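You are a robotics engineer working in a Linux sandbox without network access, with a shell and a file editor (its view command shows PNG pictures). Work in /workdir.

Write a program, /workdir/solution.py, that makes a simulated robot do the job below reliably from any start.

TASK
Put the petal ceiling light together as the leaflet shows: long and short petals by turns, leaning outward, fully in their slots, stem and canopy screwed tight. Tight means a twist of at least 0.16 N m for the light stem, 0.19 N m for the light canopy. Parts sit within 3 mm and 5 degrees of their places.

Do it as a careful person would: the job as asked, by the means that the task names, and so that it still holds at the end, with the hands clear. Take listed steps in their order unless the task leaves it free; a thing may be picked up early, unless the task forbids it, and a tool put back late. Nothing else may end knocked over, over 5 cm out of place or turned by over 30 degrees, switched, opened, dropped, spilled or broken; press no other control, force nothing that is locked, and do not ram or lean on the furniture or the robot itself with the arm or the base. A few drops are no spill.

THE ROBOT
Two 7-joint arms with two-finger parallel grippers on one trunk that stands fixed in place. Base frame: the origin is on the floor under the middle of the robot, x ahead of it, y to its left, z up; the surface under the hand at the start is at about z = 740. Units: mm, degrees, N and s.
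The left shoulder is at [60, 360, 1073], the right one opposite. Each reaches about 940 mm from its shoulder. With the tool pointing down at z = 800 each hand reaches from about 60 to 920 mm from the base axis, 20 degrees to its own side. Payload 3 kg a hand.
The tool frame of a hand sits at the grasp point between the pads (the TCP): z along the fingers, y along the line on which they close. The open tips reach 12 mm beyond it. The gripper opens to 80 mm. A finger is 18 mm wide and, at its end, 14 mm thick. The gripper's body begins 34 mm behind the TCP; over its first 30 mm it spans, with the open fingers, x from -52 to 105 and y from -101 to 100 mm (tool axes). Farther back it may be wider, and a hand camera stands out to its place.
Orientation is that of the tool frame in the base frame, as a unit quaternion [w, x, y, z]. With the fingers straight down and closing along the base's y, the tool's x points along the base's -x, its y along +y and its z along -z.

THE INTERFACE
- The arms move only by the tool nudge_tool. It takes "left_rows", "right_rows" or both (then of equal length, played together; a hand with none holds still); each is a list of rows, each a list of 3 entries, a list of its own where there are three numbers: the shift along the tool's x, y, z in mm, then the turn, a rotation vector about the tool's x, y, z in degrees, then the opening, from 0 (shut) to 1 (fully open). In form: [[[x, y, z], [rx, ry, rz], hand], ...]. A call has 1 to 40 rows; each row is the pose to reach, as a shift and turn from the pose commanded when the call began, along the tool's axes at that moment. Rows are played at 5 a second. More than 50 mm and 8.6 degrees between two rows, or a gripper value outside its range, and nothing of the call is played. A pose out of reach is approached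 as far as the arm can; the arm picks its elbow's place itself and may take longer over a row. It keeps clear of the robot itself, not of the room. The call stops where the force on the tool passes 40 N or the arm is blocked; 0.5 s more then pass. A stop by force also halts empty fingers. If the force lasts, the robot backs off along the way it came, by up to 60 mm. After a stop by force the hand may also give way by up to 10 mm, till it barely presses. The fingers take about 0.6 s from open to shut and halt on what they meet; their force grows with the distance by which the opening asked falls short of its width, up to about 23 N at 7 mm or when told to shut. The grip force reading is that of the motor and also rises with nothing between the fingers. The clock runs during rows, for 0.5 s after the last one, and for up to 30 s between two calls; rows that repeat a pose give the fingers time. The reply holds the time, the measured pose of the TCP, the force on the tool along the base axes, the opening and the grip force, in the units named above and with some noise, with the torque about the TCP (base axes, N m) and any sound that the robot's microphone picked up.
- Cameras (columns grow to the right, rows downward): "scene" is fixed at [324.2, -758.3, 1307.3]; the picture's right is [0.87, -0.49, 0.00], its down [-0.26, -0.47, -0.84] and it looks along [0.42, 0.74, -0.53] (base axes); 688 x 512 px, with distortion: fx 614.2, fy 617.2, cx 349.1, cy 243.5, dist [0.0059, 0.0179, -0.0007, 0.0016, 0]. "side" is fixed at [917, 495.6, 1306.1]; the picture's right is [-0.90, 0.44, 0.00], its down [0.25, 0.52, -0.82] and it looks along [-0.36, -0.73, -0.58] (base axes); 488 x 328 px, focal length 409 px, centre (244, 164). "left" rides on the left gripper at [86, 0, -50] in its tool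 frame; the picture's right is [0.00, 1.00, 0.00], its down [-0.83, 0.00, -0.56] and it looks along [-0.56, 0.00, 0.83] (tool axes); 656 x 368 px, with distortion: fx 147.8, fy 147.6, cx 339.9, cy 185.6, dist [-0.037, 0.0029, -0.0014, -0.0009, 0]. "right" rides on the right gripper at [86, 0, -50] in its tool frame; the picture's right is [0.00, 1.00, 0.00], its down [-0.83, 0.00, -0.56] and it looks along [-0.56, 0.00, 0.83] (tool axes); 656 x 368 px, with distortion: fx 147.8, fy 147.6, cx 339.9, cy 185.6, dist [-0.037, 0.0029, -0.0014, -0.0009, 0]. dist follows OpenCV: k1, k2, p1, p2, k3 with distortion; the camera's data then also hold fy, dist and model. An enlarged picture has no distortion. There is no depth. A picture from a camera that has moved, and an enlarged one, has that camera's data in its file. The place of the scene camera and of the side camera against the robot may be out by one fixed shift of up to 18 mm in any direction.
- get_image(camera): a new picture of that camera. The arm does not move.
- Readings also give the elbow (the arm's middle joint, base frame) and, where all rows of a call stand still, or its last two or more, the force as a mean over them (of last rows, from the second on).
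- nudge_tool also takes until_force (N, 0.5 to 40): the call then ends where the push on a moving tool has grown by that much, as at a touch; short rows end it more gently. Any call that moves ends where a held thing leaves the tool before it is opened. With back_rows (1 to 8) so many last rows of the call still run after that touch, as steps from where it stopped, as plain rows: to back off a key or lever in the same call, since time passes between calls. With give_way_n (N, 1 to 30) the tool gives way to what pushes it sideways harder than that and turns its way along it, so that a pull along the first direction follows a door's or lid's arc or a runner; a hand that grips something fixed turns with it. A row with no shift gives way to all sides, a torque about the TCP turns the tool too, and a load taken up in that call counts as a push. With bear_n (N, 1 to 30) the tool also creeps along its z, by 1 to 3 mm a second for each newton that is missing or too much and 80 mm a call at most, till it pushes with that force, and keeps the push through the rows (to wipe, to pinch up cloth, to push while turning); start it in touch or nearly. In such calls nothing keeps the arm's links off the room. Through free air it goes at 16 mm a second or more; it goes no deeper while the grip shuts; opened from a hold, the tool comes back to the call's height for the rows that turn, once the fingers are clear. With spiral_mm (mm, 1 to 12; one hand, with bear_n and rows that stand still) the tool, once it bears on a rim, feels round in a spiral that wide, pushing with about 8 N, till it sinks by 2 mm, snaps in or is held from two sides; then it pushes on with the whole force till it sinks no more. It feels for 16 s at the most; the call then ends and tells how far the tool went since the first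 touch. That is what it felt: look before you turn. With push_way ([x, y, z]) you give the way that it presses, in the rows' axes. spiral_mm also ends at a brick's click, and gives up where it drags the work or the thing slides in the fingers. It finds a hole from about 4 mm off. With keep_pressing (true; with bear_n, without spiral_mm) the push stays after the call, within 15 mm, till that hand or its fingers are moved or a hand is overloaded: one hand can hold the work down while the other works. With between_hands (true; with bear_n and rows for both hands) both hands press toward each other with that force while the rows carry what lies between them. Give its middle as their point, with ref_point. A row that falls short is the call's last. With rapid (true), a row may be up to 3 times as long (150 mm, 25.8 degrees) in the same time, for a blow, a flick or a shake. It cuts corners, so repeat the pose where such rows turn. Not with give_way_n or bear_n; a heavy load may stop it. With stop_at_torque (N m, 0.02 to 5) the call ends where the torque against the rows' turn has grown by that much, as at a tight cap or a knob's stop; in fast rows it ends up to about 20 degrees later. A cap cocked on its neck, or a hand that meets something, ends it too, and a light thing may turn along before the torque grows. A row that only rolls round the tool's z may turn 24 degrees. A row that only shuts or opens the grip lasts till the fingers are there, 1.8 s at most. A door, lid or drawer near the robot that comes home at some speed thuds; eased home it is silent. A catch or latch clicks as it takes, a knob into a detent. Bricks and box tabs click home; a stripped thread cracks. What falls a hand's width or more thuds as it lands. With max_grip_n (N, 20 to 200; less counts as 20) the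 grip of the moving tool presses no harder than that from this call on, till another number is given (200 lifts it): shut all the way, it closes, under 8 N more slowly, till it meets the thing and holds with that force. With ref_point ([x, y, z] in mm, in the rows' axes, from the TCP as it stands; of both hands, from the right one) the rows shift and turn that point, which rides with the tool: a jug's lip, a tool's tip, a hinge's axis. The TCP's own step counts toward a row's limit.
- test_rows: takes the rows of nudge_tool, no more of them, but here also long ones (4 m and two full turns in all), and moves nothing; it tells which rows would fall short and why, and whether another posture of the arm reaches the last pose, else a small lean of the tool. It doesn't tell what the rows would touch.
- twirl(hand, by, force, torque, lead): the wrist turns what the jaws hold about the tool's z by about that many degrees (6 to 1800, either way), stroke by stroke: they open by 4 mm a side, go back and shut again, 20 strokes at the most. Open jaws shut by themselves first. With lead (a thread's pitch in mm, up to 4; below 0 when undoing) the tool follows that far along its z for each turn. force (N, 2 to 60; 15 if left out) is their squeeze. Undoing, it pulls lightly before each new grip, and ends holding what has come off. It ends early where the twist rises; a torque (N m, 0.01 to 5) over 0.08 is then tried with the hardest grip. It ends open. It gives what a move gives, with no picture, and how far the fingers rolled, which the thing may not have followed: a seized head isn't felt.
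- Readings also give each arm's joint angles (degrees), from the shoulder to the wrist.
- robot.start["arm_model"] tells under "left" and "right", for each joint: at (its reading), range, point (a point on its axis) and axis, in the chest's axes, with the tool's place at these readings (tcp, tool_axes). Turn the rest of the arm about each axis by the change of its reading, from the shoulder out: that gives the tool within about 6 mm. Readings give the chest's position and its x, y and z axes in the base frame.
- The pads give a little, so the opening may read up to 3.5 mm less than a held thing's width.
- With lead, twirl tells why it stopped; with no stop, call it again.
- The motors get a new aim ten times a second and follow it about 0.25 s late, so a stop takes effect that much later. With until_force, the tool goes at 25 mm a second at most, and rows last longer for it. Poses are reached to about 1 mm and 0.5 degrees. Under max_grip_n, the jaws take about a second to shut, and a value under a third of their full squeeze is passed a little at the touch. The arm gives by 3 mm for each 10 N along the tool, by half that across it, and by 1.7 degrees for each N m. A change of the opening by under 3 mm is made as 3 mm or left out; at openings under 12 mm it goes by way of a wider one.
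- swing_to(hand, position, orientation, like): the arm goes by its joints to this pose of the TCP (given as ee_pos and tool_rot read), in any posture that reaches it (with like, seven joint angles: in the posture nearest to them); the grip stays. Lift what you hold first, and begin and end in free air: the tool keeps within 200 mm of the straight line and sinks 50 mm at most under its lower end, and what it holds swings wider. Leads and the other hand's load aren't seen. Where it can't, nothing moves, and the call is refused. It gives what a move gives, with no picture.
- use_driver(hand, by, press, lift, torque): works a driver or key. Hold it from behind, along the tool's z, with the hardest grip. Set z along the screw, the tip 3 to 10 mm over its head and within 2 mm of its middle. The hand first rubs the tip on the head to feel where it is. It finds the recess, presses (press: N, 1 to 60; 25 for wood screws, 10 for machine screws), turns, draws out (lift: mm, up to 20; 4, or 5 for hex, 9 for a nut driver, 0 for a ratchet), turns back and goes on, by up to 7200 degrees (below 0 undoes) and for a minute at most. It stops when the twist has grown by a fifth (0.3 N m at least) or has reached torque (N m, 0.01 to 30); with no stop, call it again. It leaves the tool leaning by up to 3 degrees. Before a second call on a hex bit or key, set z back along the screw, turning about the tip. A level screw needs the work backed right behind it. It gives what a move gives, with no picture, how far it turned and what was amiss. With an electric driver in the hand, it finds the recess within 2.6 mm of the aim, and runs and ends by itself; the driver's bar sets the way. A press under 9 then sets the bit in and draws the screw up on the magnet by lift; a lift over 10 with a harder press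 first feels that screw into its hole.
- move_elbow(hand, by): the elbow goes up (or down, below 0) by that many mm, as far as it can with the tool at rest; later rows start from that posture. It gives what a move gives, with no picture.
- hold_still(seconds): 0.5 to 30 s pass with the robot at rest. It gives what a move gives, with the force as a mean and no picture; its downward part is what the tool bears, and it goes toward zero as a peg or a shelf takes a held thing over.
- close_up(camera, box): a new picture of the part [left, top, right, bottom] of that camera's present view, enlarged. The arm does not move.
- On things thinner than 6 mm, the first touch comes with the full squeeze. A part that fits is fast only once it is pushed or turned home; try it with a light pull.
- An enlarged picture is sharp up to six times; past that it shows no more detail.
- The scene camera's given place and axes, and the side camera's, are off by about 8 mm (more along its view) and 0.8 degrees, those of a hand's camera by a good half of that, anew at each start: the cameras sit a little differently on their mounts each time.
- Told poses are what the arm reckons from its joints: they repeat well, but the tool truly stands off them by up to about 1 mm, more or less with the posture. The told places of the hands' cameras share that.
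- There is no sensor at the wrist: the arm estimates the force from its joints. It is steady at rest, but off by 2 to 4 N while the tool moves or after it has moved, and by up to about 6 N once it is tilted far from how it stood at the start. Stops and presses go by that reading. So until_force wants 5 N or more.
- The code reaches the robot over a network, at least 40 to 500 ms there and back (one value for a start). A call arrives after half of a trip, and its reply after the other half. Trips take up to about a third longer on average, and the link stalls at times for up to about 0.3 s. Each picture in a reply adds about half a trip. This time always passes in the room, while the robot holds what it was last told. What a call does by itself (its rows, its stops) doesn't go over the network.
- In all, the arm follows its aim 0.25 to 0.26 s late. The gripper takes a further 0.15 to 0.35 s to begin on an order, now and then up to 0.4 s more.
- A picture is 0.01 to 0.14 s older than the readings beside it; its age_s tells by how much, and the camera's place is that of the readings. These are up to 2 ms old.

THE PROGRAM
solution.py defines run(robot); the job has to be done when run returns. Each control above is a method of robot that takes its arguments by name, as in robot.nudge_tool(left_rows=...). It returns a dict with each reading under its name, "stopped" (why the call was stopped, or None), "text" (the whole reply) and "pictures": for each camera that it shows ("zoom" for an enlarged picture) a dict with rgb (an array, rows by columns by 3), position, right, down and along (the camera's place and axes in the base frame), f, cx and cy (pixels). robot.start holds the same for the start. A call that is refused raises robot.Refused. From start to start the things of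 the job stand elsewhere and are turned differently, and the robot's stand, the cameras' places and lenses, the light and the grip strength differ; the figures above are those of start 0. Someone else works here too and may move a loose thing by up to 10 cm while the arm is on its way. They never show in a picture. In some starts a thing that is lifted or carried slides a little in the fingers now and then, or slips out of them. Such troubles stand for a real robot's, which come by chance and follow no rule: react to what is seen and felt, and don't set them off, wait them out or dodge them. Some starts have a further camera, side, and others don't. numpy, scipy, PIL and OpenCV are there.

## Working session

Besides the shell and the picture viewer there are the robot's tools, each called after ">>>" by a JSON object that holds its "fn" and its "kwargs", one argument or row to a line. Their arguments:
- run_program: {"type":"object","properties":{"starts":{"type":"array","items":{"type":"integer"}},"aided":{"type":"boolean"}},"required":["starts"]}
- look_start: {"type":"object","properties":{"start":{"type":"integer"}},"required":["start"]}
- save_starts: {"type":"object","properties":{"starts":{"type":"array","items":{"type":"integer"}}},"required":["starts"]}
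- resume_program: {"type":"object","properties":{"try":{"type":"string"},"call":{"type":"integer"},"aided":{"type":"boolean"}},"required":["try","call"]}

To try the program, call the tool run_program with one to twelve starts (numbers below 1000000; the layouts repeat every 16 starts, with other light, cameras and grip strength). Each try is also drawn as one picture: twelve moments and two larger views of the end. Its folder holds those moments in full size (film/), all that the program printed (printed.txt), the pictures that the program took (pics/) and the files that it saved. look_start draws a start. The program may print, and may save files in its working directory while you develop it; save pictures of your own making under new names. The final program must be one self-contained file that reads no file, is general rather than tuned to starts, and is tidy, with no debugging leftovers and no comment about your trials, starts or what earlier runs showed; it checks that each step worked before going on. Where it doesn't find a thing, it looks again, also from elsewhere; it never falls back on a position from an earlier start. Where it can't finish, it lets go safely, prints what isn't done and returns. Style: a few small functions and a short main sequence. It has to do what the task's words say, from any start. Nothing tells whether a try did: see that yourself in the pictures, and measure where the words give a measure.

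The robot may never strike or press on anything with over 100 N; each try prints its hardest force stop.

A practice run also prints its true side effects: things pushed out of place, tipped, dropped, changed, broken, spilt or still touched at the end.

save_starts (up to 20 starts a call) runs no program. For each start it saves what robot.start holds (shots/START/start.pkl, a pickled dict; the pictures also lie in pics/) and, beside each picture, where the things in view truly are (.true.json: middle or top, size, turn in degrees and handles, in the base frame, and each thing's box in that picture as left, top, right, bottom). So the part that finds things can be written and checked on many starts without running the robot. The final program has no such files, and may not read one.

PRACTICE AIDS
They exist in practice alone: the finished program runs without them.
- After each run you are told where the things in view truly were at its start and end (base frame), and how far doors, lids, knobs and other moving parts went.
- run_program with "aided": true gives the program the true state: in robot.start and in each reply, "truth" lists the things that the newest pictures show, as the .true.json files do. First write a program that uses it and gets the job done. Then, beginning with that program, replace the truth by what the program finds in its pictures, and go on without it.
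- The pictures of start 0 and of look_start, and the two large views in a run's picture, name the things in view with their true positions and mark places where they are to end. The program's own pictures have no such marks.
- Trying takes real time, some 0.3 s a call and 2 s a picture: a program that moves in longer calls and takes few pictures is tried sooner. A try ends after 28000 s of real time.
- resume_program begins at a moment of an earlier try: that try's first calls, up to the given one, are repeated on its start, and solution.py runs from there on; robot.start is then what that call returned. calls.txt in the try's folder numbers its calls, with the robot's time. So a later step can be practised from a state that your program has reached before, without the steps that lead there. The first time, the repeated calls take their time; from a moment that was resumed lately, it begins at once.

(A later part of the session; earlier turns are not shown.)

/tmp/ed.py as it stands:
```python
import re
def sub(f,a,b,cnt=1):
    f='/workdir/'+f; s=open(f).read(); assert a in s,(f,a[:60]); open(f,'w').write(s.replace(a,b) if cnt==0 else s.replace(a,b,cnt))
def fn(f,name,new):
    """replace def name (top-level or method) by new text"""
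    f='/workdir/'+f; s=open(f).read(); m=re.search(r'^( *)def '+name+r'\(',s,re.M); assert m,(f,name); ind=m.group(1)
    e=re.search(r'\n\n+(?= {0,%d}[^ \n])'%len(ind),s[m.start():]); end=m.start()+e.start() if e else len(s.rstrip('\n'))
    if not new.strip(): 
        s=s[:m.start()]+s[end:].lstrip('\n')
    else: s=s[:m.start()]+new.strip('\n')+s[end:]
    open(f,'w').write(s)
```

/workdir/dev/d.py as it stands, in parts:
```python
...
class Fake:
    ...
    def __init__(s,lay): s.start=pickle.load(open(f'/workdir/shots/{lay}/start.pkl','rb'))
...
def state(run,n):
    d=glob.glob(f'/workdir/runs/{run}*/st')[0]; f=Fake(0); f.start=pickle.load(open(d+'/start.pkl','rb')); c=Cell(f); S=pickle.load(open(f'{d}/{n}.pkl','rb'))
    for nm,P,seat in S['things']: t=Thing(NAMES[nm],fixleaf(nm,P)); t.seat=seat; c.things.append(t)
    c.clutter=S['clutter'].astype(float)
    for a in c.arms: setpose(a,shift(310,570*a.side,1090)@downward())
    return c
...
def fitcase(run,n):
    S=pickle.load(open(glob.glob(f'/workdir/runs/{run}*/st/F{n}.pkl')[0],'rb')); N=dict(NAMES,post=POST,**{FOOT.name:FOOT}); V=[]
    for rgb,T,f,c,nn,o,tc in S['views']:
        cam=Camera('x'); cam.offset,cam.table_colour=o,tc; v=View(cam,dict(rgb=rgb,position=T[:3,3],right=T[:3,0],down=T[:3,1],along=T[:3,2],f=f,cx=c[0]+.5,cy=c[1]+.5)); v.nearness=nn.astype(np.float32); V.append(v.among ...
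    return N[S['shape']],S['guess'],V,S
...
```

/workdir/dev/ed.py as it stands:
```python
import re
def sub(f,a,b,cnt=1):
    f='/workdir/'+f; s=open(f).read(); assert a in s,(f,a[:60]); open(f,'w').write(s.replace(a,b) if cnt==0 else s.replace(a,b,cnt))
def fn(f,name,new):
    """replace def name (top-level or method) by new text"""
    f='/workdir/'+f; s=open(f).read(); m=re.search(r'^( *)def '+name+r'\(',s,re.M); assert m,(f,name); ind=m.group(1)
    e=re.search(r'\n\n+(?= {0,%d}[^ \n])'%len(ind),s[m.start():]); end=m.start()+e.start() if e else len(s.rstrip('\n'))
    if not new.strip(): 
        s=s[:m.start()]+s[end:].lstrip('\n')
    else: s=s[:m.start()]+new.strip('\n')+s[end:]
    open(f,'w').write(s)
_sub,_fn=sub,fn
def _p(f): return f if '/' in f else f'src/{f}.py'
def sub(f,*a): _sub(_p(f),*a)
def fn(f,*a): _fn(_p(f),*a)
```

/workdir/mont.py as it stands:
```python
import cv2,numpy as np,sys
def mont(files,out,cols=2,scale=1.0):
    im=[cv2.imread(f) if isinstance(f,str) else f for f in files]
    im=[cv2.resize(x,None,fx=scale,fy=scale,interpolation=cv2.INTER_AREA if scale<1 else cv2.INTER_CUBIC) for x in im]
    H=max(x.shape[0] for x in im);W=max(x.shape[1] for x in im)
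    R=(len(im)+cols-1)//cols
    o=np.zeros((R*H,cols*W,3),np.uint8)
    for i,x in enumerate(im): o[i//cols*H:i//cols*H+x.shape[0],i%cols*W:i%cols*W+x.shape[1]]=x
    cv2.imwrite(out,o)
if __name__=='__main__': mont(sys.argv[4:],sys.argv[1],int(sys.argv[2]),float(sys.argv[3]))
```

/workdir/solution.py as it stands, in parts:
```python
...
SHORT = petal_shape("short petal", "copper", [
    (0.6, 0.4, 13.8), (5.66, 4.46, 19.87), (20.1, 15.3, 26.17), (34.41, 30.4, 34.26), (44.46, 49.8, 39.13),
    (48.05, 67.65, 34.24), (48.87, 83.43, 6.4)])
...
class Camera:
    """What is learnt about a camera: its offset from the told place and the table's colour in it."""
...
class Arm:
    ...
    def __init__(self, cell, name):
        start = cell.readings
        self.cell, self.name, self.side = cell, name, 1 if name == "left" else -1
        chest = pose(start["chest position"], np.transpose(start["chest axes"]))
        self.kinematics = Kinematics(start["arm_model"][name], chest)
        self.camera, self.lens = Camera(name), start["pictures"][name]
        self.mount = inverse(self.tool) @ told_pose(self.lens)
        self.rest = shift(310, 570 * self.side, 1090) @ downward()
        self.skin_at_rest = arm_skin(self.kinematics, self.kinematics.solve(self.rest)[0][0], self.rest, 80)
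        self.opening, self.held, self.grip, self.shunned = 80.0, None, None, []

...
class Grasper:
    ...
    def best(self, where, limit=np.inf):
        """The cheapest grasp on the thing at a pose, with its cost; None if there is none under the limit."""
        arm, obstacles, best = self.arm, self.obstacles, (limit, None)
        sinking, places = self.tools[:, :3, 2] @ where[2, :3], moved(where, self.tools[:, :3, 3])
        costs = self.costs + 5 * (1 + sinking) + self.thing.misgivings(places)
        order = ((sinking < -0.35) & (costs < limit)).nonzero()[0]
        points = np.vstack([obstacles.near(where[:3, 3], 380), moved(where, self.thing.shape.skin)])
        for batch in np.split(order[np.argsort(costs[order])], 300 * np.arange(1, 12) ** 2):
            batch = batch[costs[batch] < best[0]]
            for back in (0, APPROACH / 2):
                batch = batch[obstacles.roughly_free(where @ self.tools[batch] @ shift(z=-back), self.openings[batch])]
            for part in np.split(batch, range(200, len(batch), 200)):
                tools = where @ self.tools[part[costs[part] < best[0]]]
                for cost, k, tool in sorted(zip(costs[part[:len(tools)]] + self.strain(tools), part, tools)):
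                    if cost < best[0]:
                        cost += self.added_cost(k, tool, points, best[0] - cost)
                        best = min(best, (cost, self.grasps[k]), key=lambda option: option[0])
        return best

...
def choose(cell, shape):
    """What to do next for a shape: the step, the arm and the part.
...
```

```bash
cd /workdir && cat src/10_vision.py src/15_search.py src/20_kinematics.py
```

```text
# ---------------------------------------------------------------- pictures and outline fitting

class Camera:
    """What is learnt about a camera: its offset from the told place and the table's colour in it."""

    def __init__(self, name):
        self.name = name
        self.offset, self.learnt = np.eye(4), False
        self.table_colour = np.array([0.11, 0.28])

    def learn_table_colour(self, views):
        """Take the commonest colour in pictures of the table."""
        colours = np.vstack([view.chroma()[::4, ::4, :2].reshape(-1, 2) for view in views])
        self.table_colour = np.median(colours, 0)
        for width in (0.2, 0.1, 0.05, 0.05, 0.05):
            self.table_colour = colours[length(colours - self.table_colour) < width].mean(0)
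        for view in views:
            view.maps.clear()


class View:
    """One undistorted picture. `nearness` is one over the depth of known things in it."""

    def __init__(self, camera, picture):
        self.camera, self.rgb = camera, picture["rgb"]
        self.told = told_pose(picture)
        self.focal = picture["f"]
        self.centre = np.array([picture["cx"], picture["cy"]]) - 0.5
        self.nearness = np.zeros(self.rgb.shape[:2], np.float32)
        self.tone = np.uint16(cv2.GaussianBlur(np.sqrt(self.rgb.astype(np.float32)), (0, 0), 0.6) * 256)
        self.maps = {}

    @property
    def pose(self):
        return self.told @ self.camera.offset

    def depth(self, points):
        return (points - self.pose[:3, 3]) @ self.pose[:3, 2]

    def project(self, points):
        seen = moved(inverse(self.pose), points)
        return seen[..., :2] / np.maximum(seen[..., 2:], 1e-3) * self.focal + self.centre

    def at(self, image, pixels, outside=0):
        """The values of an image at the nearest pixels."""
        height, width = image.shape[:2]
        u, v = np.moveaxis(np.rint(np.clip(pixels, -1, 1e4)).astype(np.int32), -1, 0)
        values = image[np.clip(v, 0, height - 1), np.clip(u, 0, width - 1)]
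        values[(u < 0) | (v < 0) | (u >= width) | (v >= height)] = outside
        return values

    def open_at(self, pixels, depth):
        return (self.at(self.nearness, pixels, 1) * np.maximum(depth - 2, 1) < 1) & (depth > 10)

    def shows(self, points):
        return self.open_at(self.project(points), self.depth(points))

    def silhouette(self, shape, where):
        mask = np.zeros(self.nearness.shape, np.uint8)
        corners = moved(where, shape.vertices)
        if self.depth(corners).min() > 5:
            pixels = np.rint(self.project(corners) * 8).astype(np.int32)
            for face in shape.faces:
                cv2.fillConvexPoly(mask, pixels[face], 1, shift=3)
        return mask

    def among(self, solids):
        """This view, with (shape, pose) pairs that hide what lies behind them."""
        nearness, size = np.zeros_like(self.nearness), self.nearness.shape[::-1]
        for shape, where in solids:
            local = inverse(self.pose) @ where
            vertices = moved(local, shape.vertices)
            for face, normal in zip(shape.faces, shape.normals @ local[:3, :3].T):
                corners, distance = vertices[face], normal @ vertices[face[0]]
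                if distance > -0.5 or corners[:, 2].max() <= 5:
                    continue
                corners = corners if corners[:, 2].min() > 5 else beyond(corners, 5)
                pixels = corners[:, :2] / corners[:, 2:] * self.focal + self.centre
                low = np.maximum(pixels.min(0), 0).astype(int)
                high = np.minimum(pixels.max(0) + 2, size).astype(int)
                if (high > low).all():
                    u, v = ((np.arange(*span) - c) / self.focal for *span, c in zip(low, high, self.centre))
                    mask = np.zeros((len(v), len(u)), np.uint8)
                    cv2.fillConvexPoly(mask, np.rint(pixels - low).astype(np.int32), 1)
                    plane = (normal[0] * u + normal[1] * v[:, None] + normal[2]) / distance
                    patch = nearness[low[1]:high[1], low[0]:high[0]]
                    np.maximum(patch, np.minimum(plane, 1 / corners[:, 2].min()) * mask, out=patch)
        out = copy.copy(self)
        out.nearness = np.maximum(self.nearness, grown(nearness, 2))
        return out

    def without(self, solids):
        """This view, with all that is in line with these (shape, pose) pairs blanked out."""
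        out = copy.copy(self)
        for shape, where in solids:
            out.nearness = np.maximum(out.nearness, grown(self.silhouette(shape, where), 4))
        return out

    def chroma(self):
        """Log red/green, log green/blue and log green."""
        logs = np.log(cv2.GaussianBlur(self.rgb.astype(np.float32), (0, 0), 0.7) + 3)
        return np.dstack([logs[..., 0] - logs[..., 1], logs[..., 1] - logs[..., 2], logs[..., 1]])

    def colour(self, name):
        """How much each pixel looks like a material, from 0 to 255."""
        if name not in self.maps:
            red, yellow, light = np.moveaxis(self.chroma() - np.r_[self.camera.table_colour, 0], -1, 0)
            self.maps[name] = np.uint8(255 * COLOURS[name](red, yellow, light))
        return self.maps[name]


# "gleam" is metal that glares or mirrors the other metal.
COLOURS = {
    "brass": lambda r, y, l: ramp(y - 0.5 * r, 0.36, 0.52) * ramp(r - 0.2 * y, 0.24, 0.14),
    "copper": lambda r, y, l: ramp(r, 0.2, 0.32) * ramp(r - 0.62 * y, 0.04, 0.16) * ramp(y - 0.3 * r, -0.15, -0.03),
    "wood": lambda r, y, l: ramp(r, 0.04, 0.08) * ramp(r, 0.3, 0.22) * ramp(y, 0.06, 0.13) * ramp(y, 0.62, 0.5),
    "gleam": lambda r, y, l: np.maximum(0.35 * COLOURS["wood"](r, y, l),
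                                        0.75 * ramp(r, 0.15, 0.25) * ramp(y, 0.4, 0.55) * ramp(r - 0.62 * y, 0.1, 0)),
    "canopy": lambda *pixel: np.maximum(COLOURS["brass"](*pixel), COLOURS["white"](*pixel)),
    "white": lambda r, y, l: ramp(y, -0.1, -0.18) * ramp(abs(r + 0.07), 0.16, 0.1) * ramp(l, 3.9, 4.3),
    "table": lambda r, y, l: ramp(r, 0.08, 0.04) * ramp(r, -0.15, -0.09) * ramp(y, -0.16, -0.1) * ramp(y, 0.36, 0.26),
}


def told_pose(picture):
    axes = np.array([picture["right"], picture["down"], picture["along"]]).T
    return pose(picture["position"], Rotation.from_matrix(axes).as_matrix())


def beyond(corners, depth):
    """The part of a convex polygon that lies beyond a depth."""
    kept = []
    for a, b in zip(corners, np.roll(corners, -1, 0)):
        if a[2] > depth:
            kept.append(a)
        if (a[2] > depth) != (b[2] > depth):
            kept.append(a + (b - a) * (depth - a[2]) / (b[2] - a[2]))
    return np.array(kept)


def grown(mask, pixels):
    return cv2.dilate(mask, np.ones((2 * pixels + 1,) * 2, np.uint8))


def outline(view, shape, where):
    """Points of the shape that should show as edges.

    Gives them with their outward normals across the line of sight, and which are on the silhouette.
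    """
    eye = moved(inverse(where), view.pose[:3, 3])
    points, along, one, other = np.swapaxes(shape.edges, 0, 1)
    rim = ((points - eye) * one).sum(1) * ((points - eye) * other).sum(1) < 0
    points, normals = points[rim], unit(np.cross(along[rim], points[rim] - eye))
    normals *= np.sign((normals * (one + other)[rim]).sum(1))[:, None]
    just_outside = points + normals * (2.2 * length(points - eye) / view.focal)[:, None]
    rim = view.at(view.silhouette(shape, where), view.project(moved(where, just_outside))) == 0
    marks, along = np.swapaxes(shape.marks[shape.marks[:, 0, 2] < eye[2]], 0, 1)
    points = moved(where, np.vstack([points[rim], marks]))
    normals = np.vstack([normals[rim], unit(np.cross(along, marks - eye))]) @ where[:3, :3].T
    on_rim = np.arange(len(points)) < rim.sum()
    shown = view.shows(points)
    return points[shown], normals[shown], on_rim[shown]


def find_edges(view, shape, where, reach):
    """Search across the outline for the picture's edges.

    Gives points, normals, the way to the edge in mm, the edge's strength (0 to 1) and mm per pixel.
    """
    points, normals, on_rim = outline(view, shape, where)
    if len(points) == 0:
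        return points, normals, np.zeros(0), np.zeros(0), np.zeros(0)
    pixels = view.project(points)
    across = view.project(points + 0.1 * normals) - pixels
    pixel_size = 0.1 / length(across)
    across = unit(across)
    half = int(np.clip(reach / np.median(pixel_size), 2, 40) * 2)
    steps = np.arange(-half - 4, half + 5) * 0.5
    lines = pixels[:, None] + across[:, None] * steps[:, None]
    sideways = (across[:, ::-1] * [1, -1])[:, None]

    def profile(image):
        return sum(cv2.remap(image, (lines + k * sideways).astype(np.float32), None, cv2.INTER_LINEAR,
                             borderMode=cv2.BORDER_REPLICATE) / 765 for k in (-1, 0, 1))

    tone, material = profile(view.tone), profile(view.colour(shape.colour))
    contrast = length(tone[:, 6:-2] - tone[:, 2:-6])
    gleam = profile(view.colour("gleam")) if shape.colour in ("brass", "copper", "canopy") else 0
    likely = (0.1 + 0.9 * np.maximum(material, gleam)[:, :-8]) * (1 - 0.7 * material[:, 8:])
    likely[~on_rim] = 1
    likely *= view.open_at(lines[:, 4:-4], view.depth(points)[:, None] - 3)
    peak = contrast >= ndimage.maximum_filter1d(contrast, 3, axis=1)
    peak[:, [0, -1]] = False
    score = np.tanh(contrast / 1.5) * likely * peak
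    best = np.clip((score * (1 - 0.5 * (steps[4:-4] * 2 / half) ** 2)).argmax(1), 1, 2 * half - 1)
    rows = np.arange(len(best))
    before, top, after = (contrast[rows, best + k] for k in (-1, 0, 1))
    between = np.clip(0.5 * (after - before) / (2 * top - before - after + 1e-6), -0.5, 0.5)
    way = (steps[best + 4] + 0.5 * between) * pixel_size
    return points, normals, way, ramp(score[rows, best], 0.08, 0.4), pixel_size


def motion_rows(points, normals, frame):
    """How far each point moves along its normal for each small shift and turn of a frame."""
    points, normals = moved(inverse(frame), points), normals @ frame[:3, :3]
    return np.c_[normals, np.radians(np.cross(points, normals))]


def robust_step(rows, way, weight, noise, reach, so_far, leeway):
    """Least squares that ignores stray edges and keeps within about `leeway` of the first guess."""
    stiffness = 1 / np.square(leeway)
    step = np.zeros(len(leeway))
    for width in reach * np.array([1, 0.6, 0.4, 0.25, 0.25]):
        trust = weight / noise ** 2 / (1 + ((rows @ step - way) / np.maximum(width, noise)) ** 2) ** 2
        step = np.linalg.solve((rows.T * trust) @ rows + np.diag(stiffness),
                               (rows.T * trust) @ way - stiffness * so_far)
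    return step


SURE = 0.85
FREE = (20, 20, 20, 20, 20, 20)
UPRIGHT = (20, 20, 1, 0.001, 0.001, 20)
LEVEL = (20, 20, 0.05, 0.001, 0.001, 20)
ONE_EYED = (20, 20, 0.4, 1, 1, 20)


def fit(shape, guess, views, reaches=(4, 2, 1, 0.6), leeway=FREE):
    """Move the shape till its outline lies on the pictures' edges.

    Gives its pose and the share of its outline that does. `leeway` holds along the shape's axes;
    if ONE_EYED, along the line of sight, as a single picture tells little about distance.
    """
    about, where, support = shift(*shape.middle), guess, 0.0
    if leeway is ONE_EYED:
        eye = inverse(guess) @ views[0].pose
        about = tool_pose(shape.middle, shape.middle - eye[:3, 3], eye[:3, 0])
    for reach in reaches:
        found = [find_edges(view, shape, where, reach) for view in views]
        if sum(len(edges[0]) for edges in found) < 20:
            return guess, 0.0
        points, normals, way, strength, pixel_size = map(np.concatenate, zip(*found))
        rows = motion_rows(points, normals, where @ about)
        so_far = twist(inverse(guess @ about) @ where @ about)
        step = robust_step(rows, way, strength, 0.1 + pixel_size, reach, so_far, leeway)
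        where = where @ about @ untwist(step) @ inverse(about)
        if shape in ROUND:
            where = where @ turn(z=-twist(inverse(guess) @ where)[5])
        support = np.mean(strength * (abs(rows @ step - way) < 0.25 + 0.9 * pixel_size))
    return where, support


def best_fit(shape, guesses, views, leeway=FREE, enough=SURE):
    """Fit from several guesses, till one has enough support; a later one has to be clearly better."""
    best = fit(shape, guesses[0], views, (2.5, 2, 1.2), leeway)
    for guess in guesses:
        where, support = fit(shape, guess, views, (8, 6, 4, 3, 2, 1.2), leeway)
        if support > best[1] + 0.03:
            best = where, support
        if best[1] > enough:
            break
    return best


def calibrate(camera, hub, views, reaches):
    """Learn the camera's offset from views of the hub from several sides; gives the hub's pose."""
    hub, leeway = shift(z=TABLE - hub[2, 3]) @ hub, (20, 20, 0.001, 0.001, 0.001, 20, 4, 4, 4, 0.5, 0.5, 0.5)
    for reach in reaches:
        found = [find_edges(view, HUB, hub, reach) for view in views]
        rows = np.vstack([np.c_[motion_rows(*edges[:2], hub), -motion_rows(*edges[:2], view.pose)]
                          for view, edges in zip(views, found)])
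        _, _, way, strength, pixel_size = map(np.concatenate, zip(*found))
        so_far = np.r_[np.zeros(6), twist(camera.offset)]
        step = robust_step(rows, way, strength / 30, 0.1 + pixel_size, reach, so_far, leeway)
        hub, camera.offset = hub @ untwist(step[:6]), camera.offset @ untwist(step[6:])
    return hub


# ---------------------------------------------------------------- searching the table

class Votes:
    """For each cell over the table, up to a height, the share of the views that show a colour there."""

    def __init__(self, views, images, height, cell=4.0):
        low = self.low = np.array([TABLE_EDGE, -700, TABLE + 2])
        self.cell = cell
        size = np.ceil(((1040, 780, TABLE + height) - low) / cell).astype(int) + 1
        total, self.count = np.zeros((2, size[2], size[0], size[1]), np.float32)
        rows, columns = np.ogrid[:size[0], :size[1]]
        for view, image in zip(views, images):
            lens = pose(axes=[[view.focal, 0, view.centre[0]], [0, view.focal, view.centre[1]], [0, 0, 1]])
            layers = np.dstack([image / 255, 1 - view.nearness]).astype(np.float32)
            for level in range(size[2]):
                plane = [[0, cell, low[0]], [cell, 0, low[1]], [0, 0, low[2] + level * cell], [0, 0, 1]]
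                warp = (lens @ inverse(view.pose))[:3] @ plane
                seen = cv2.warpPerspective(layers, warp, (size[1], size[0]), flags=cv2.WARP_INVERSE_MAP)
                depth = (warp[2, 0] * columns + warp[2, 2]).astype(np.float32) + np.float32(warp[2, 1] * rows)
                shown = ((1 - seen[..., 1]) * (depth - cell) < 1) & (depth > 20)
                total[level] += seen[..., 0] * shown
                self.count[level] += shown
        self.count = np.moveaxis(self.count, 0, 2)
        self.share = np.ascontiguousarray((np.moveaxis(total, 0, 2) + 0.15) / (self.count + 0.4))
        self.share[[0, -1]] = self.share[:, [0, -1]] = self.share[..., -1] = 0

    def places(self, cells):
        return np.argwhere(cells) * self.cell + self.low

    def mean_at(self, poses, points, share):
        """The mean share at the points of a body, for many poses of it."""
        cells = (moved(poses.astype(np.float32), np.float32(points)) - np.float32(self.low)) / self.cell + 0.5
        index = np.ravel_multi_index(np.moveaxis(cells.astype(np.int32), -1, 0), share.shape, mode="clip")
        return (share.ravel()[index] * (cells[..., 2] > -1)).mean(-1)


def spread_out(points, count):
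    """So many of the points, as far from each other as may be."""
    chosen, distance = [], length(points - points.mean(0))
    for _ in range(count):
        chosen.append(points[distance.argmax()])
        distance = np.minimum(distance if len(chosen) > 1 else np.inf, length(points - chosen[-1]))
    return np.array(chosen)


def many_poses(places, rotations):
    out = np.tile(np.eye(4), (len(places), 1, 1))
    out[:, :3, 3], out[:, :3, :3] = places, rotations.as_matrix()
    return out


def probes(shape, height):
    """Points on the shape and points just off its sharp edges, up to a height."""
    points, _, one, other = np.swapaxes(shape.edges, 0, 1)
    around = (points + 8 * unit(one + other))[((one * other).sum(1) < 0.7) & (points[:, 2] < height)]
    around[:, 2] = np.maximum(around[:, 2], shape.skin[:, 2].min())
    return spread_out(shape.skin[shape.skin[:, 2] < height], 70), spread_out(around, 50)


def local_best(poses, scores, centre, count):
    """Which poses are among the `count` best in their neighbourhood, best first."""
    order = np.argsort(-scores)
    cells = np.floor(moved(poses[order], centre[None])[:, 0, :2] / 40) @ (1, 1000)
    rank = np.tril(cells[:, None] == cells, -1).sum(1)
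    return order[(rank < count) & (scores[order] > 0.1)]


def likely_poses(shape, votes, stances):
    """Poses at which the shape fills cells of its colour and ends where they end, best first.

    `stances` are the ways it may stand on the table; with none it may lie any way.
    """
    inside, around = probes(shape, (votes.share.shape[2] - 3) * votes.cell if stances else np.inf)
    seeds, centre = thinned(votes.places(votes.share > 0.65), 14), inside.mean(0)
    if stances:
        seeds, stances = thinned(seeds * (1, 1, 0), 14) + TABLE * UP, np.array(stances)
        spread = np.array([8, 8, 0, 0, 0, 4 * (len(stances) > 3)])
    else:
        anchor = shape.skin[length(shape.skin - centre).argmin()]
        stances = many_poses(np.zeros((1200, 3)), Rotation.random(1200, random_state=0)) @ shift(*-anchor)
        spread = np.array([6, 6, 6, 12, 12, 12])
    if len(seeds) == 0:
        return []
    random = np.random.default_rng(0)
    seeds = random.permutation(seeds)[:2000]
    blurred = ndimage.gaussian_filter(ndimage.maximum_filter(votes.share, 3), 1)
    scores = np.array([votes.mean_at(shift(*seed) @ stances, inside[:20], blurred) for seed in seeds])
    poses = np.array([shift(*seed) @ stances[k] for seed, row in zip(seeds, scores) for k in np.argsort(-row)[:2]])
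    for size in np.geomspace(1, 0.15, 12):
        steps = random.normal(size=(20, 6)) * spread * size * (np.arange(20) > 0)[:, None]
        steps = many_poses(steps[:, :3], Rotation.from_rotvec(steps[:, 3:], degrees=True))
        trials = poses[:, None] @ (shift(*centre) @ steps @ shift(*-centre))
        scores = votes.mean_at(trials, inside, votes.share) - 0.6 * votes.mean_at(trials, around, votes.share)
        poses = trials[np.arange(len(trials)), scores.argmax(1)]
        poses = poses[local_best(poses, scores.max(1), centre, 8 + 30 * size ** 2)]
    return list(poses)


def apart(shape, one, other):
    """How far two poses of a shape differ, on average over its skin."""
    points = shape.skin[::max(1, len(shape.skin) // 100)]
    return cKDTree(moved(one, shape.skin)).query(moved(other, points))[0].mean()


def shifted(shape, one, other):
    """How far the points of a shape go from one pose to another, on average."""
    return length(moved(one, shape.probe) - moved(other, shape.probe)).mean()


def best_views(views, shape, where, count):
    points = moved(where, shape.skin[::10])
    worth = [view.shows(points).mean() * view.focal / length(points - view.pose[:3, 3]).mean() for view in views]
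    return [views[k] for k in np.argsort(worth)[::-1][:count] if worth[k] > 0]


def fill(shape, where, views):
    """How much of the shape shows in its own colour, counted in whole views."""
    points = moved(where, shape.skin[::max(1, len(shape.skin) // 150)])
    return sum(np.mean(view.at(view.colour(shape.colour), view.project(points)) / 255 * view.shows(points))
               for view in views)


def look_alikes(shape):
    """Changes of a pose that leave much of the outline as it was."""
    if shape is HUB:
        return [turn(z=angle) for angle in range(0, 36, 9)]
    if shape is LEAFLET:
        return [shift(y=step) for step in sorted(range(-224, 225, 14), key=abs)]
    if shape not in PETALS:
        tilts = [turn(*angle * spin[:3, 0]) for angle in (40, 90) for spin in spins(45)] + [turn(x=180)]
        return [shift(z=step) for step in (0, -8, 8)] + [
            shift(*shape.middle) @ tilt @ shift(*-shape.middle) for tilt in tilts if shape in ROUND]
    middle = shape.skin.mean(0)
    chord, *others = np.linalg.svd(shape.skin - middle, full_matrices=False)[2]
    turns = [chord * angle for angle in (0, 180, 35, -35, 145, -145, 70, -70, 110, -110)]
    turns += [axis * 180 for axis in others]
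    return [shift(*middle) @ turn(*by) @ shift(*-middle) for by in turns]


def standing(shape):
    """The leeway of a thing that stands on the table. Pictures tell little about the height of a leaflet."""
    return LEVEL if shape is LEAFLET else UPRIGHT


def fit_likeliest(shape, poses, views, leeway):
    """Fit the first pose and its rivals at that place; gives the result and the poses elsewhere."""
    middles = moved(np.array(poses), shape.middle[None])[:, 0]
    near, rivals = length(middles - middles[0]) < 0.5 * shape.radius, []
    for where in itertools.compress(poses, near):
        if len(rivals) < 5 and all(apart(shape, where, rival) > 2.5 for rival in rivals):
            rivals.append(where)
    views = best_views(views, shape, poses[0], 6)
    where, support = best_fit(shape, rivals, views, leeway)
    where, support = best_fit(shape, [where @ change for change in look_alikes(shape)], views, leeway)
    return where, support, list(itertools.compress(poses, ~near))


def search(shape, views, count, height, stances=None):
    """Up to `count` poses of a shape below a height. Each find is blanked out, so that it counts once."""
    found, doubtful, before = [], [], -1

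    def shows(where):
        return (moved(where, shape.vertices)[:, 2].min() > TABLE - 9 and
                fill(shape, where, best_views(views, shape, where, 5)) > min(1, (80 / shape.radius) ** 2))

    while before < len(found) < count:
        before = len(found)
        poses = likely_poses(shape, Votes(views, [view.colour(shape.colour) for view in views], height), stances)
        for _ in range(count - before + 3):
            if poses and len(found) < count:
                where, support, poses = fit_likeliest(shape, poses, views, standing(shape) if stances else FREE)
                if support > 0.55 and shows(where):
                    found.append(where)
                    views = [view.without([(shape, where)]) for view in views]
                    poses = list(filter(shows, poses))
                elif support > 0.35:
                    doubtful.append((support, where))
    for _, where in sorted(doubtful, key=lambda pair: -pair[0]):
        if len(found) < count and shows(where):
            found.append(where)
            views = [view.without([(shape, where)]) for view in views]
    return found


def as_expected(view, solids):
    """A view with the known things blanked out, but for the parts that show as they should.

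    Also gives how much each pixel shows such a part or the bare table.
    """
    parts = [(shape, where) for shape, where in solids if shape in PETALS + (RACK, HUB)]
    shown = np.zeros_like(view.colour("table"))
    for shape, where in parts:
        shown = np.maximum(shown, view.silhouette(shape, where) * view.colour(shape.colour))
    out = view.without(solids)
    out.nearness = np.where(shown > 128, view.among(solids).nearness, out.nearness)
    return out, np.maximum(shown, view.colour("table"))


def find_clutter(views, solids):
    """Points on whatever stands on the table besides the known things."""
    views, expected = zip(*(as_expected(view, solids) for view in views))
    votes = Votes(views, [255 - image for image in expected], 200, cell=5)
    filled = (votes.share > 0.8) & (votes.count >= 2)
    filled[..., 0] = filled[..., 1]
    borne = np.logical_and.accumulate(ndimage.maximum_filter(filled, (5, 5, 1)), axis=2)
    filled = ndimage.binary_opening(filled & borne, np.ones((2, 2, 1)))
    filled = np.logical_or.accumulate(filled[..., ::-1], axis=2)[..., ::-1]
    return votes.places(filled & ~ndimage.binary_erosion(filled, iterations=4, border_value=1))


def carved(clutter, view, solids):
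    """The points of clutter that a view does not see through."""
    view, expected = as_expected(view, solids)
    return clutter[~view.shows(clutter) | (view.at(cv2.blur(expected, (7, 7)), view.project(clutter)) < 235)]


# ---------------------------------------------------------------- what the arms can reach

class Kinematics:
    """Forward and inverse kinematics of one arm, for many poses at once."""

    REST = np.array([10.0, 15.0, 5.0, 110.0, 0.0, 55.0])
    MARGIN = np.array([[10, 10, 10, 28, 10, 8, 6], [10, 10, 10, 8, 10, 8, 6]])

    def __init__(self, model, chest):
        self.at = np.array(model["at"])
        self.points = moved(chest, model["point"])
        self.axes = unit(model["axis"]) @ chest[:3, :3].T
        self.lines = np.dstack([np.c_[self.points, np.ones(7)], np.c_[self.axes, np.zeros(7)]])
        self.screws = np.array([[np.r_[np.c_[np.cross(np.eye(3), axis), np.cross(point, axis)], np.zeros((1, 4))]]
                                for point, axis in zip(self.points, self.axes)])
        self.tool = chest @ pose(model["tcp"], Rotation.from_matrix(np.transpose(model["tool_axes"])).as_matrix())
        self.low, self.high = np.transpose(model["range"]) + self.MARGIN * [[1], [-1]]

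    def forward(self, joints):
        """The tool's poses, and the points and axes of the joints."""
        angles = np.radians(joints - self.at).T[..., None, None]
        steps = np.eye(4) + np.sin(angles) * self.screws + (1 - np.cos(angles)) * (self.screws @ self.screws)
        totals = np.stack(list(itertools.accumulate(steps, np.matmul)), 1)
        lines = totals[..., :3, :] @ self.lines
        return totals[:, -1] @ self.tool, lines[..., 0], lines[..., 1]

    def solve(self, goals):
        """Joint angles near the rest posture for tool poses, and which poses are within reach."""
        goals = np.reshape(goals, (-1, 4, 4))
        joints = np.tile(np.r_[self.REST, 0], (len(goals), 1))
        for pull in np.r_[np.full(14, 0.3), np.zeros(5)]:
            tools, points, axes = self.forward(joints)
            error = np.c_[goals[:, :3, 3] - tools[:, :3, 3], 200 * (goals[:, :3, 2] - tools[:, :3, 2])]
            rates = np.radians(np.dstack([np.cross(axes, tools[:, None, :3, 3] - points),
                                          200 * np.cross(axes, tools[:, None, :3, 2])]))[:, :6]
            gram = rates @ np.swapaxes(rates, 1, 2) + 0.03 * np.eye(6)
            wanted = rates @ error[..., None] + 0.03 * pull * (self.REST - joints[:, :6])[..., None]
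            step = np.linalg.solve(gram, wanted)[..., 0]
            step *= 25 / np.maximum(25, abs(step).max(1, keepdims=True))
            joints[:, :6] = np.clip(joints[:, :6] + step, self.low[:6], self.high[:6])
        across = np.einsum("nij,ni->nj", tools[:, :3, :2], goals[:, :3, 0])
        roll = np.degrees(np.arctan2(across[:, 1], across[:, 0])) * np.sign(self.axes[6] @ self.tool[:3, 2])
        joints[:, 6] = (roll - self.low[6]) % 360 + self.low[6]
        return joints, (length(error) < 2) & (joints[:, 6] < self.high[6])
```

```bash
cd /workdir && ./mk.sh final && python3 - <<'EOF'
import ast,re,collections
s=open('solution.py').read(); t=ast.parse(s)
names=collections.Counter(re.findall(r'[A-Za-z_]\w*',s))
print('once:',[n.name for n in ast.walk(t) if isinstance(n,(ast.FunctionDef,ast.ClassDef)) and names[n.name]<2])
print('const:',[n.id for n in ast.walk(t) if isinstance(n,ast.Name) and isinstance(n.ctx,ast.Store) and names[n.id]<2])
print('attrs:',[n.attr for n in ast.walk(t) if isinstance(n,ast.Attribute) and isinstance(n.ctx,ast.Store) and len(re.findall(r'\.'+n.attr+r'\b',s))<2])
for f in ast.walk(t):
    if isinstance(f,ast.FunctionDef):
        used={n.id for n in ast.walk(f) if isinstance(n,ast.Name) and isinstance(n.ctx,ast.Load)}
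        un=[a.arg for a in f.args.args if a.arg not in used and a.arg!='self']+[n.id for n in ast.walk(f) if isinstance(n,ast.Name) and isinstance(n.ctx,ast.Store) and n.id not in used and n.id!='_']
        if un: print(f.name,un)
print('longest',sorted(((f.end_lineno-f.lineno+1,f.name) for f in ast.walk(t) if isinstance(f,ast.FunctionDef)),reverse=True)[:6])
EOF
grep -n "camera\.name\|open(\|print(\|pickle\|truth" solution.py; grep -n "camera\.name\|cam\.name" dev/wrap.py dev/d.py; awk 'length>120' solution.py | wc -l; cat mk.sh
```

```text
2305 solution.py
once: ['run']
const: []
attrs: ['__doc__']
best ['arm']
longest [(36, 'find_edges'), (31, 'pick'), (29, 'plan_drag'), (29, 'likely_poses'), (27, 'finger_spots'), (26, 'insert')]
2305:        print("Not done:", ", ".join(shape.name for shape in missing(cell)), "-", *troubles[-1:])
0
#!/bin/sh
cd /workdir; cat src/*.py > solution.py; [ "$1" = final ] || cat dev/wrap.py >> solution.py; python3 -m py_compile solution.py && wc -l solution.py
```

```bash
cd /workdir/dev && grep -n "\.name" wrap.py | grep -i "cam" | head -3; cat > p.py <<'EOF'
from ed import *
sub('10_vision','''    def __init__(self, name):
        self.name = name
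        self.offset, self.learnt''','''    def __init__(self):
        self.offset, self.learnt''')
sub('30_arm','Camera(name), start','Camera(), start')
sub('40_grasps','        arm, obstacles, best = self.arm, self.obstacles, (limit, None)\n','        obstacles, best = self.obstacles, (limit, None)\n')
EOF
python3 p.py; sed -i "s/Camera('x')/Camera()/" d.py; cd ..; ./mk.sh && cd dev && timeout 300 python3 - <<'EOF'
from d import *
cell=state('039_start190',sorted(int(f.split('/')[-1][:-4]) for f in glob.glob('/workdir/runs/039_start190/st/[0-9]*.pkl'))[2])
print([(s.__name__,a.name,t.shape.name) for s,a,t in [choose(cell,SHORT)]])
EOF
cd .. && ./mk.sh final && rm -rf src_v6 && cp -r src src_v6 && cp solution.py final_v6.py && md5sum solution.py && tail -15 solution.py
```

```text
44:    _p.dump(dict(n=_S['n'],things=[(t.shape.name,t.pose,t.seat) for t in cell.things],clutter=cell.clutter.astype(np.float32),cams=[(a.camera.offset,a.camera.table_colour) for a in cell.arms]),open(f'st/{_S["n"]}.pkl','wb'))
53:    c=_S['cell']; _p.dump(dict(things=[(t.shape.name,t.pose,t.seat) for t in c.things],clutter=c.clutter.astype(np.float32),readings={k:v for k,v in c.readings.items() if k not in('pictures',)},arms=[(c.things.index(a.held) if a.held in c.things else None,a.grip,a.opening,a.shunned,a.camera.offset,a.camera.table_colour) for a in c.arms],goal=_S.get('goal')),open(f'st/T{_S["n"]}.pkl','wb'))
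60:    if sup<.62: _p.dump(dict(shape=thing.shape.name,guess=thing.pose,where=where,sup=sup,solids=[(s.name,P) for s,P in cell.solids(but=thing)],views=[(v.rgb,v.told,v.focal,v.centre,v.nearness.astype(np.float16),v.camera.offset,v.camera.table_colour) for v in views]),open(f'st/F{_S["n"]}.pkl','wb'))
2412 solution.py
[('mount', 'left', 'short petal')]
2304 solution.py
19b4fab8ad32ca0142345d2eb6ed28e3  solution.py
            let_go(arm)
    with contextlib.suppress(Trouble):
        arm.park()


def run(robot):
    cell = Cell(robot)
    troubles = assemble(cell)
    if not missing(cell):
        with contextlib.suppress(Trouble):
            check_seats(cell)
    for arm in cell.arms:
        stand_back(arm)
    if missing(cell):
        print("Not done:", ", ".join(shape.name for shape in missing(cell)), "-", *troubles[-1:])
```

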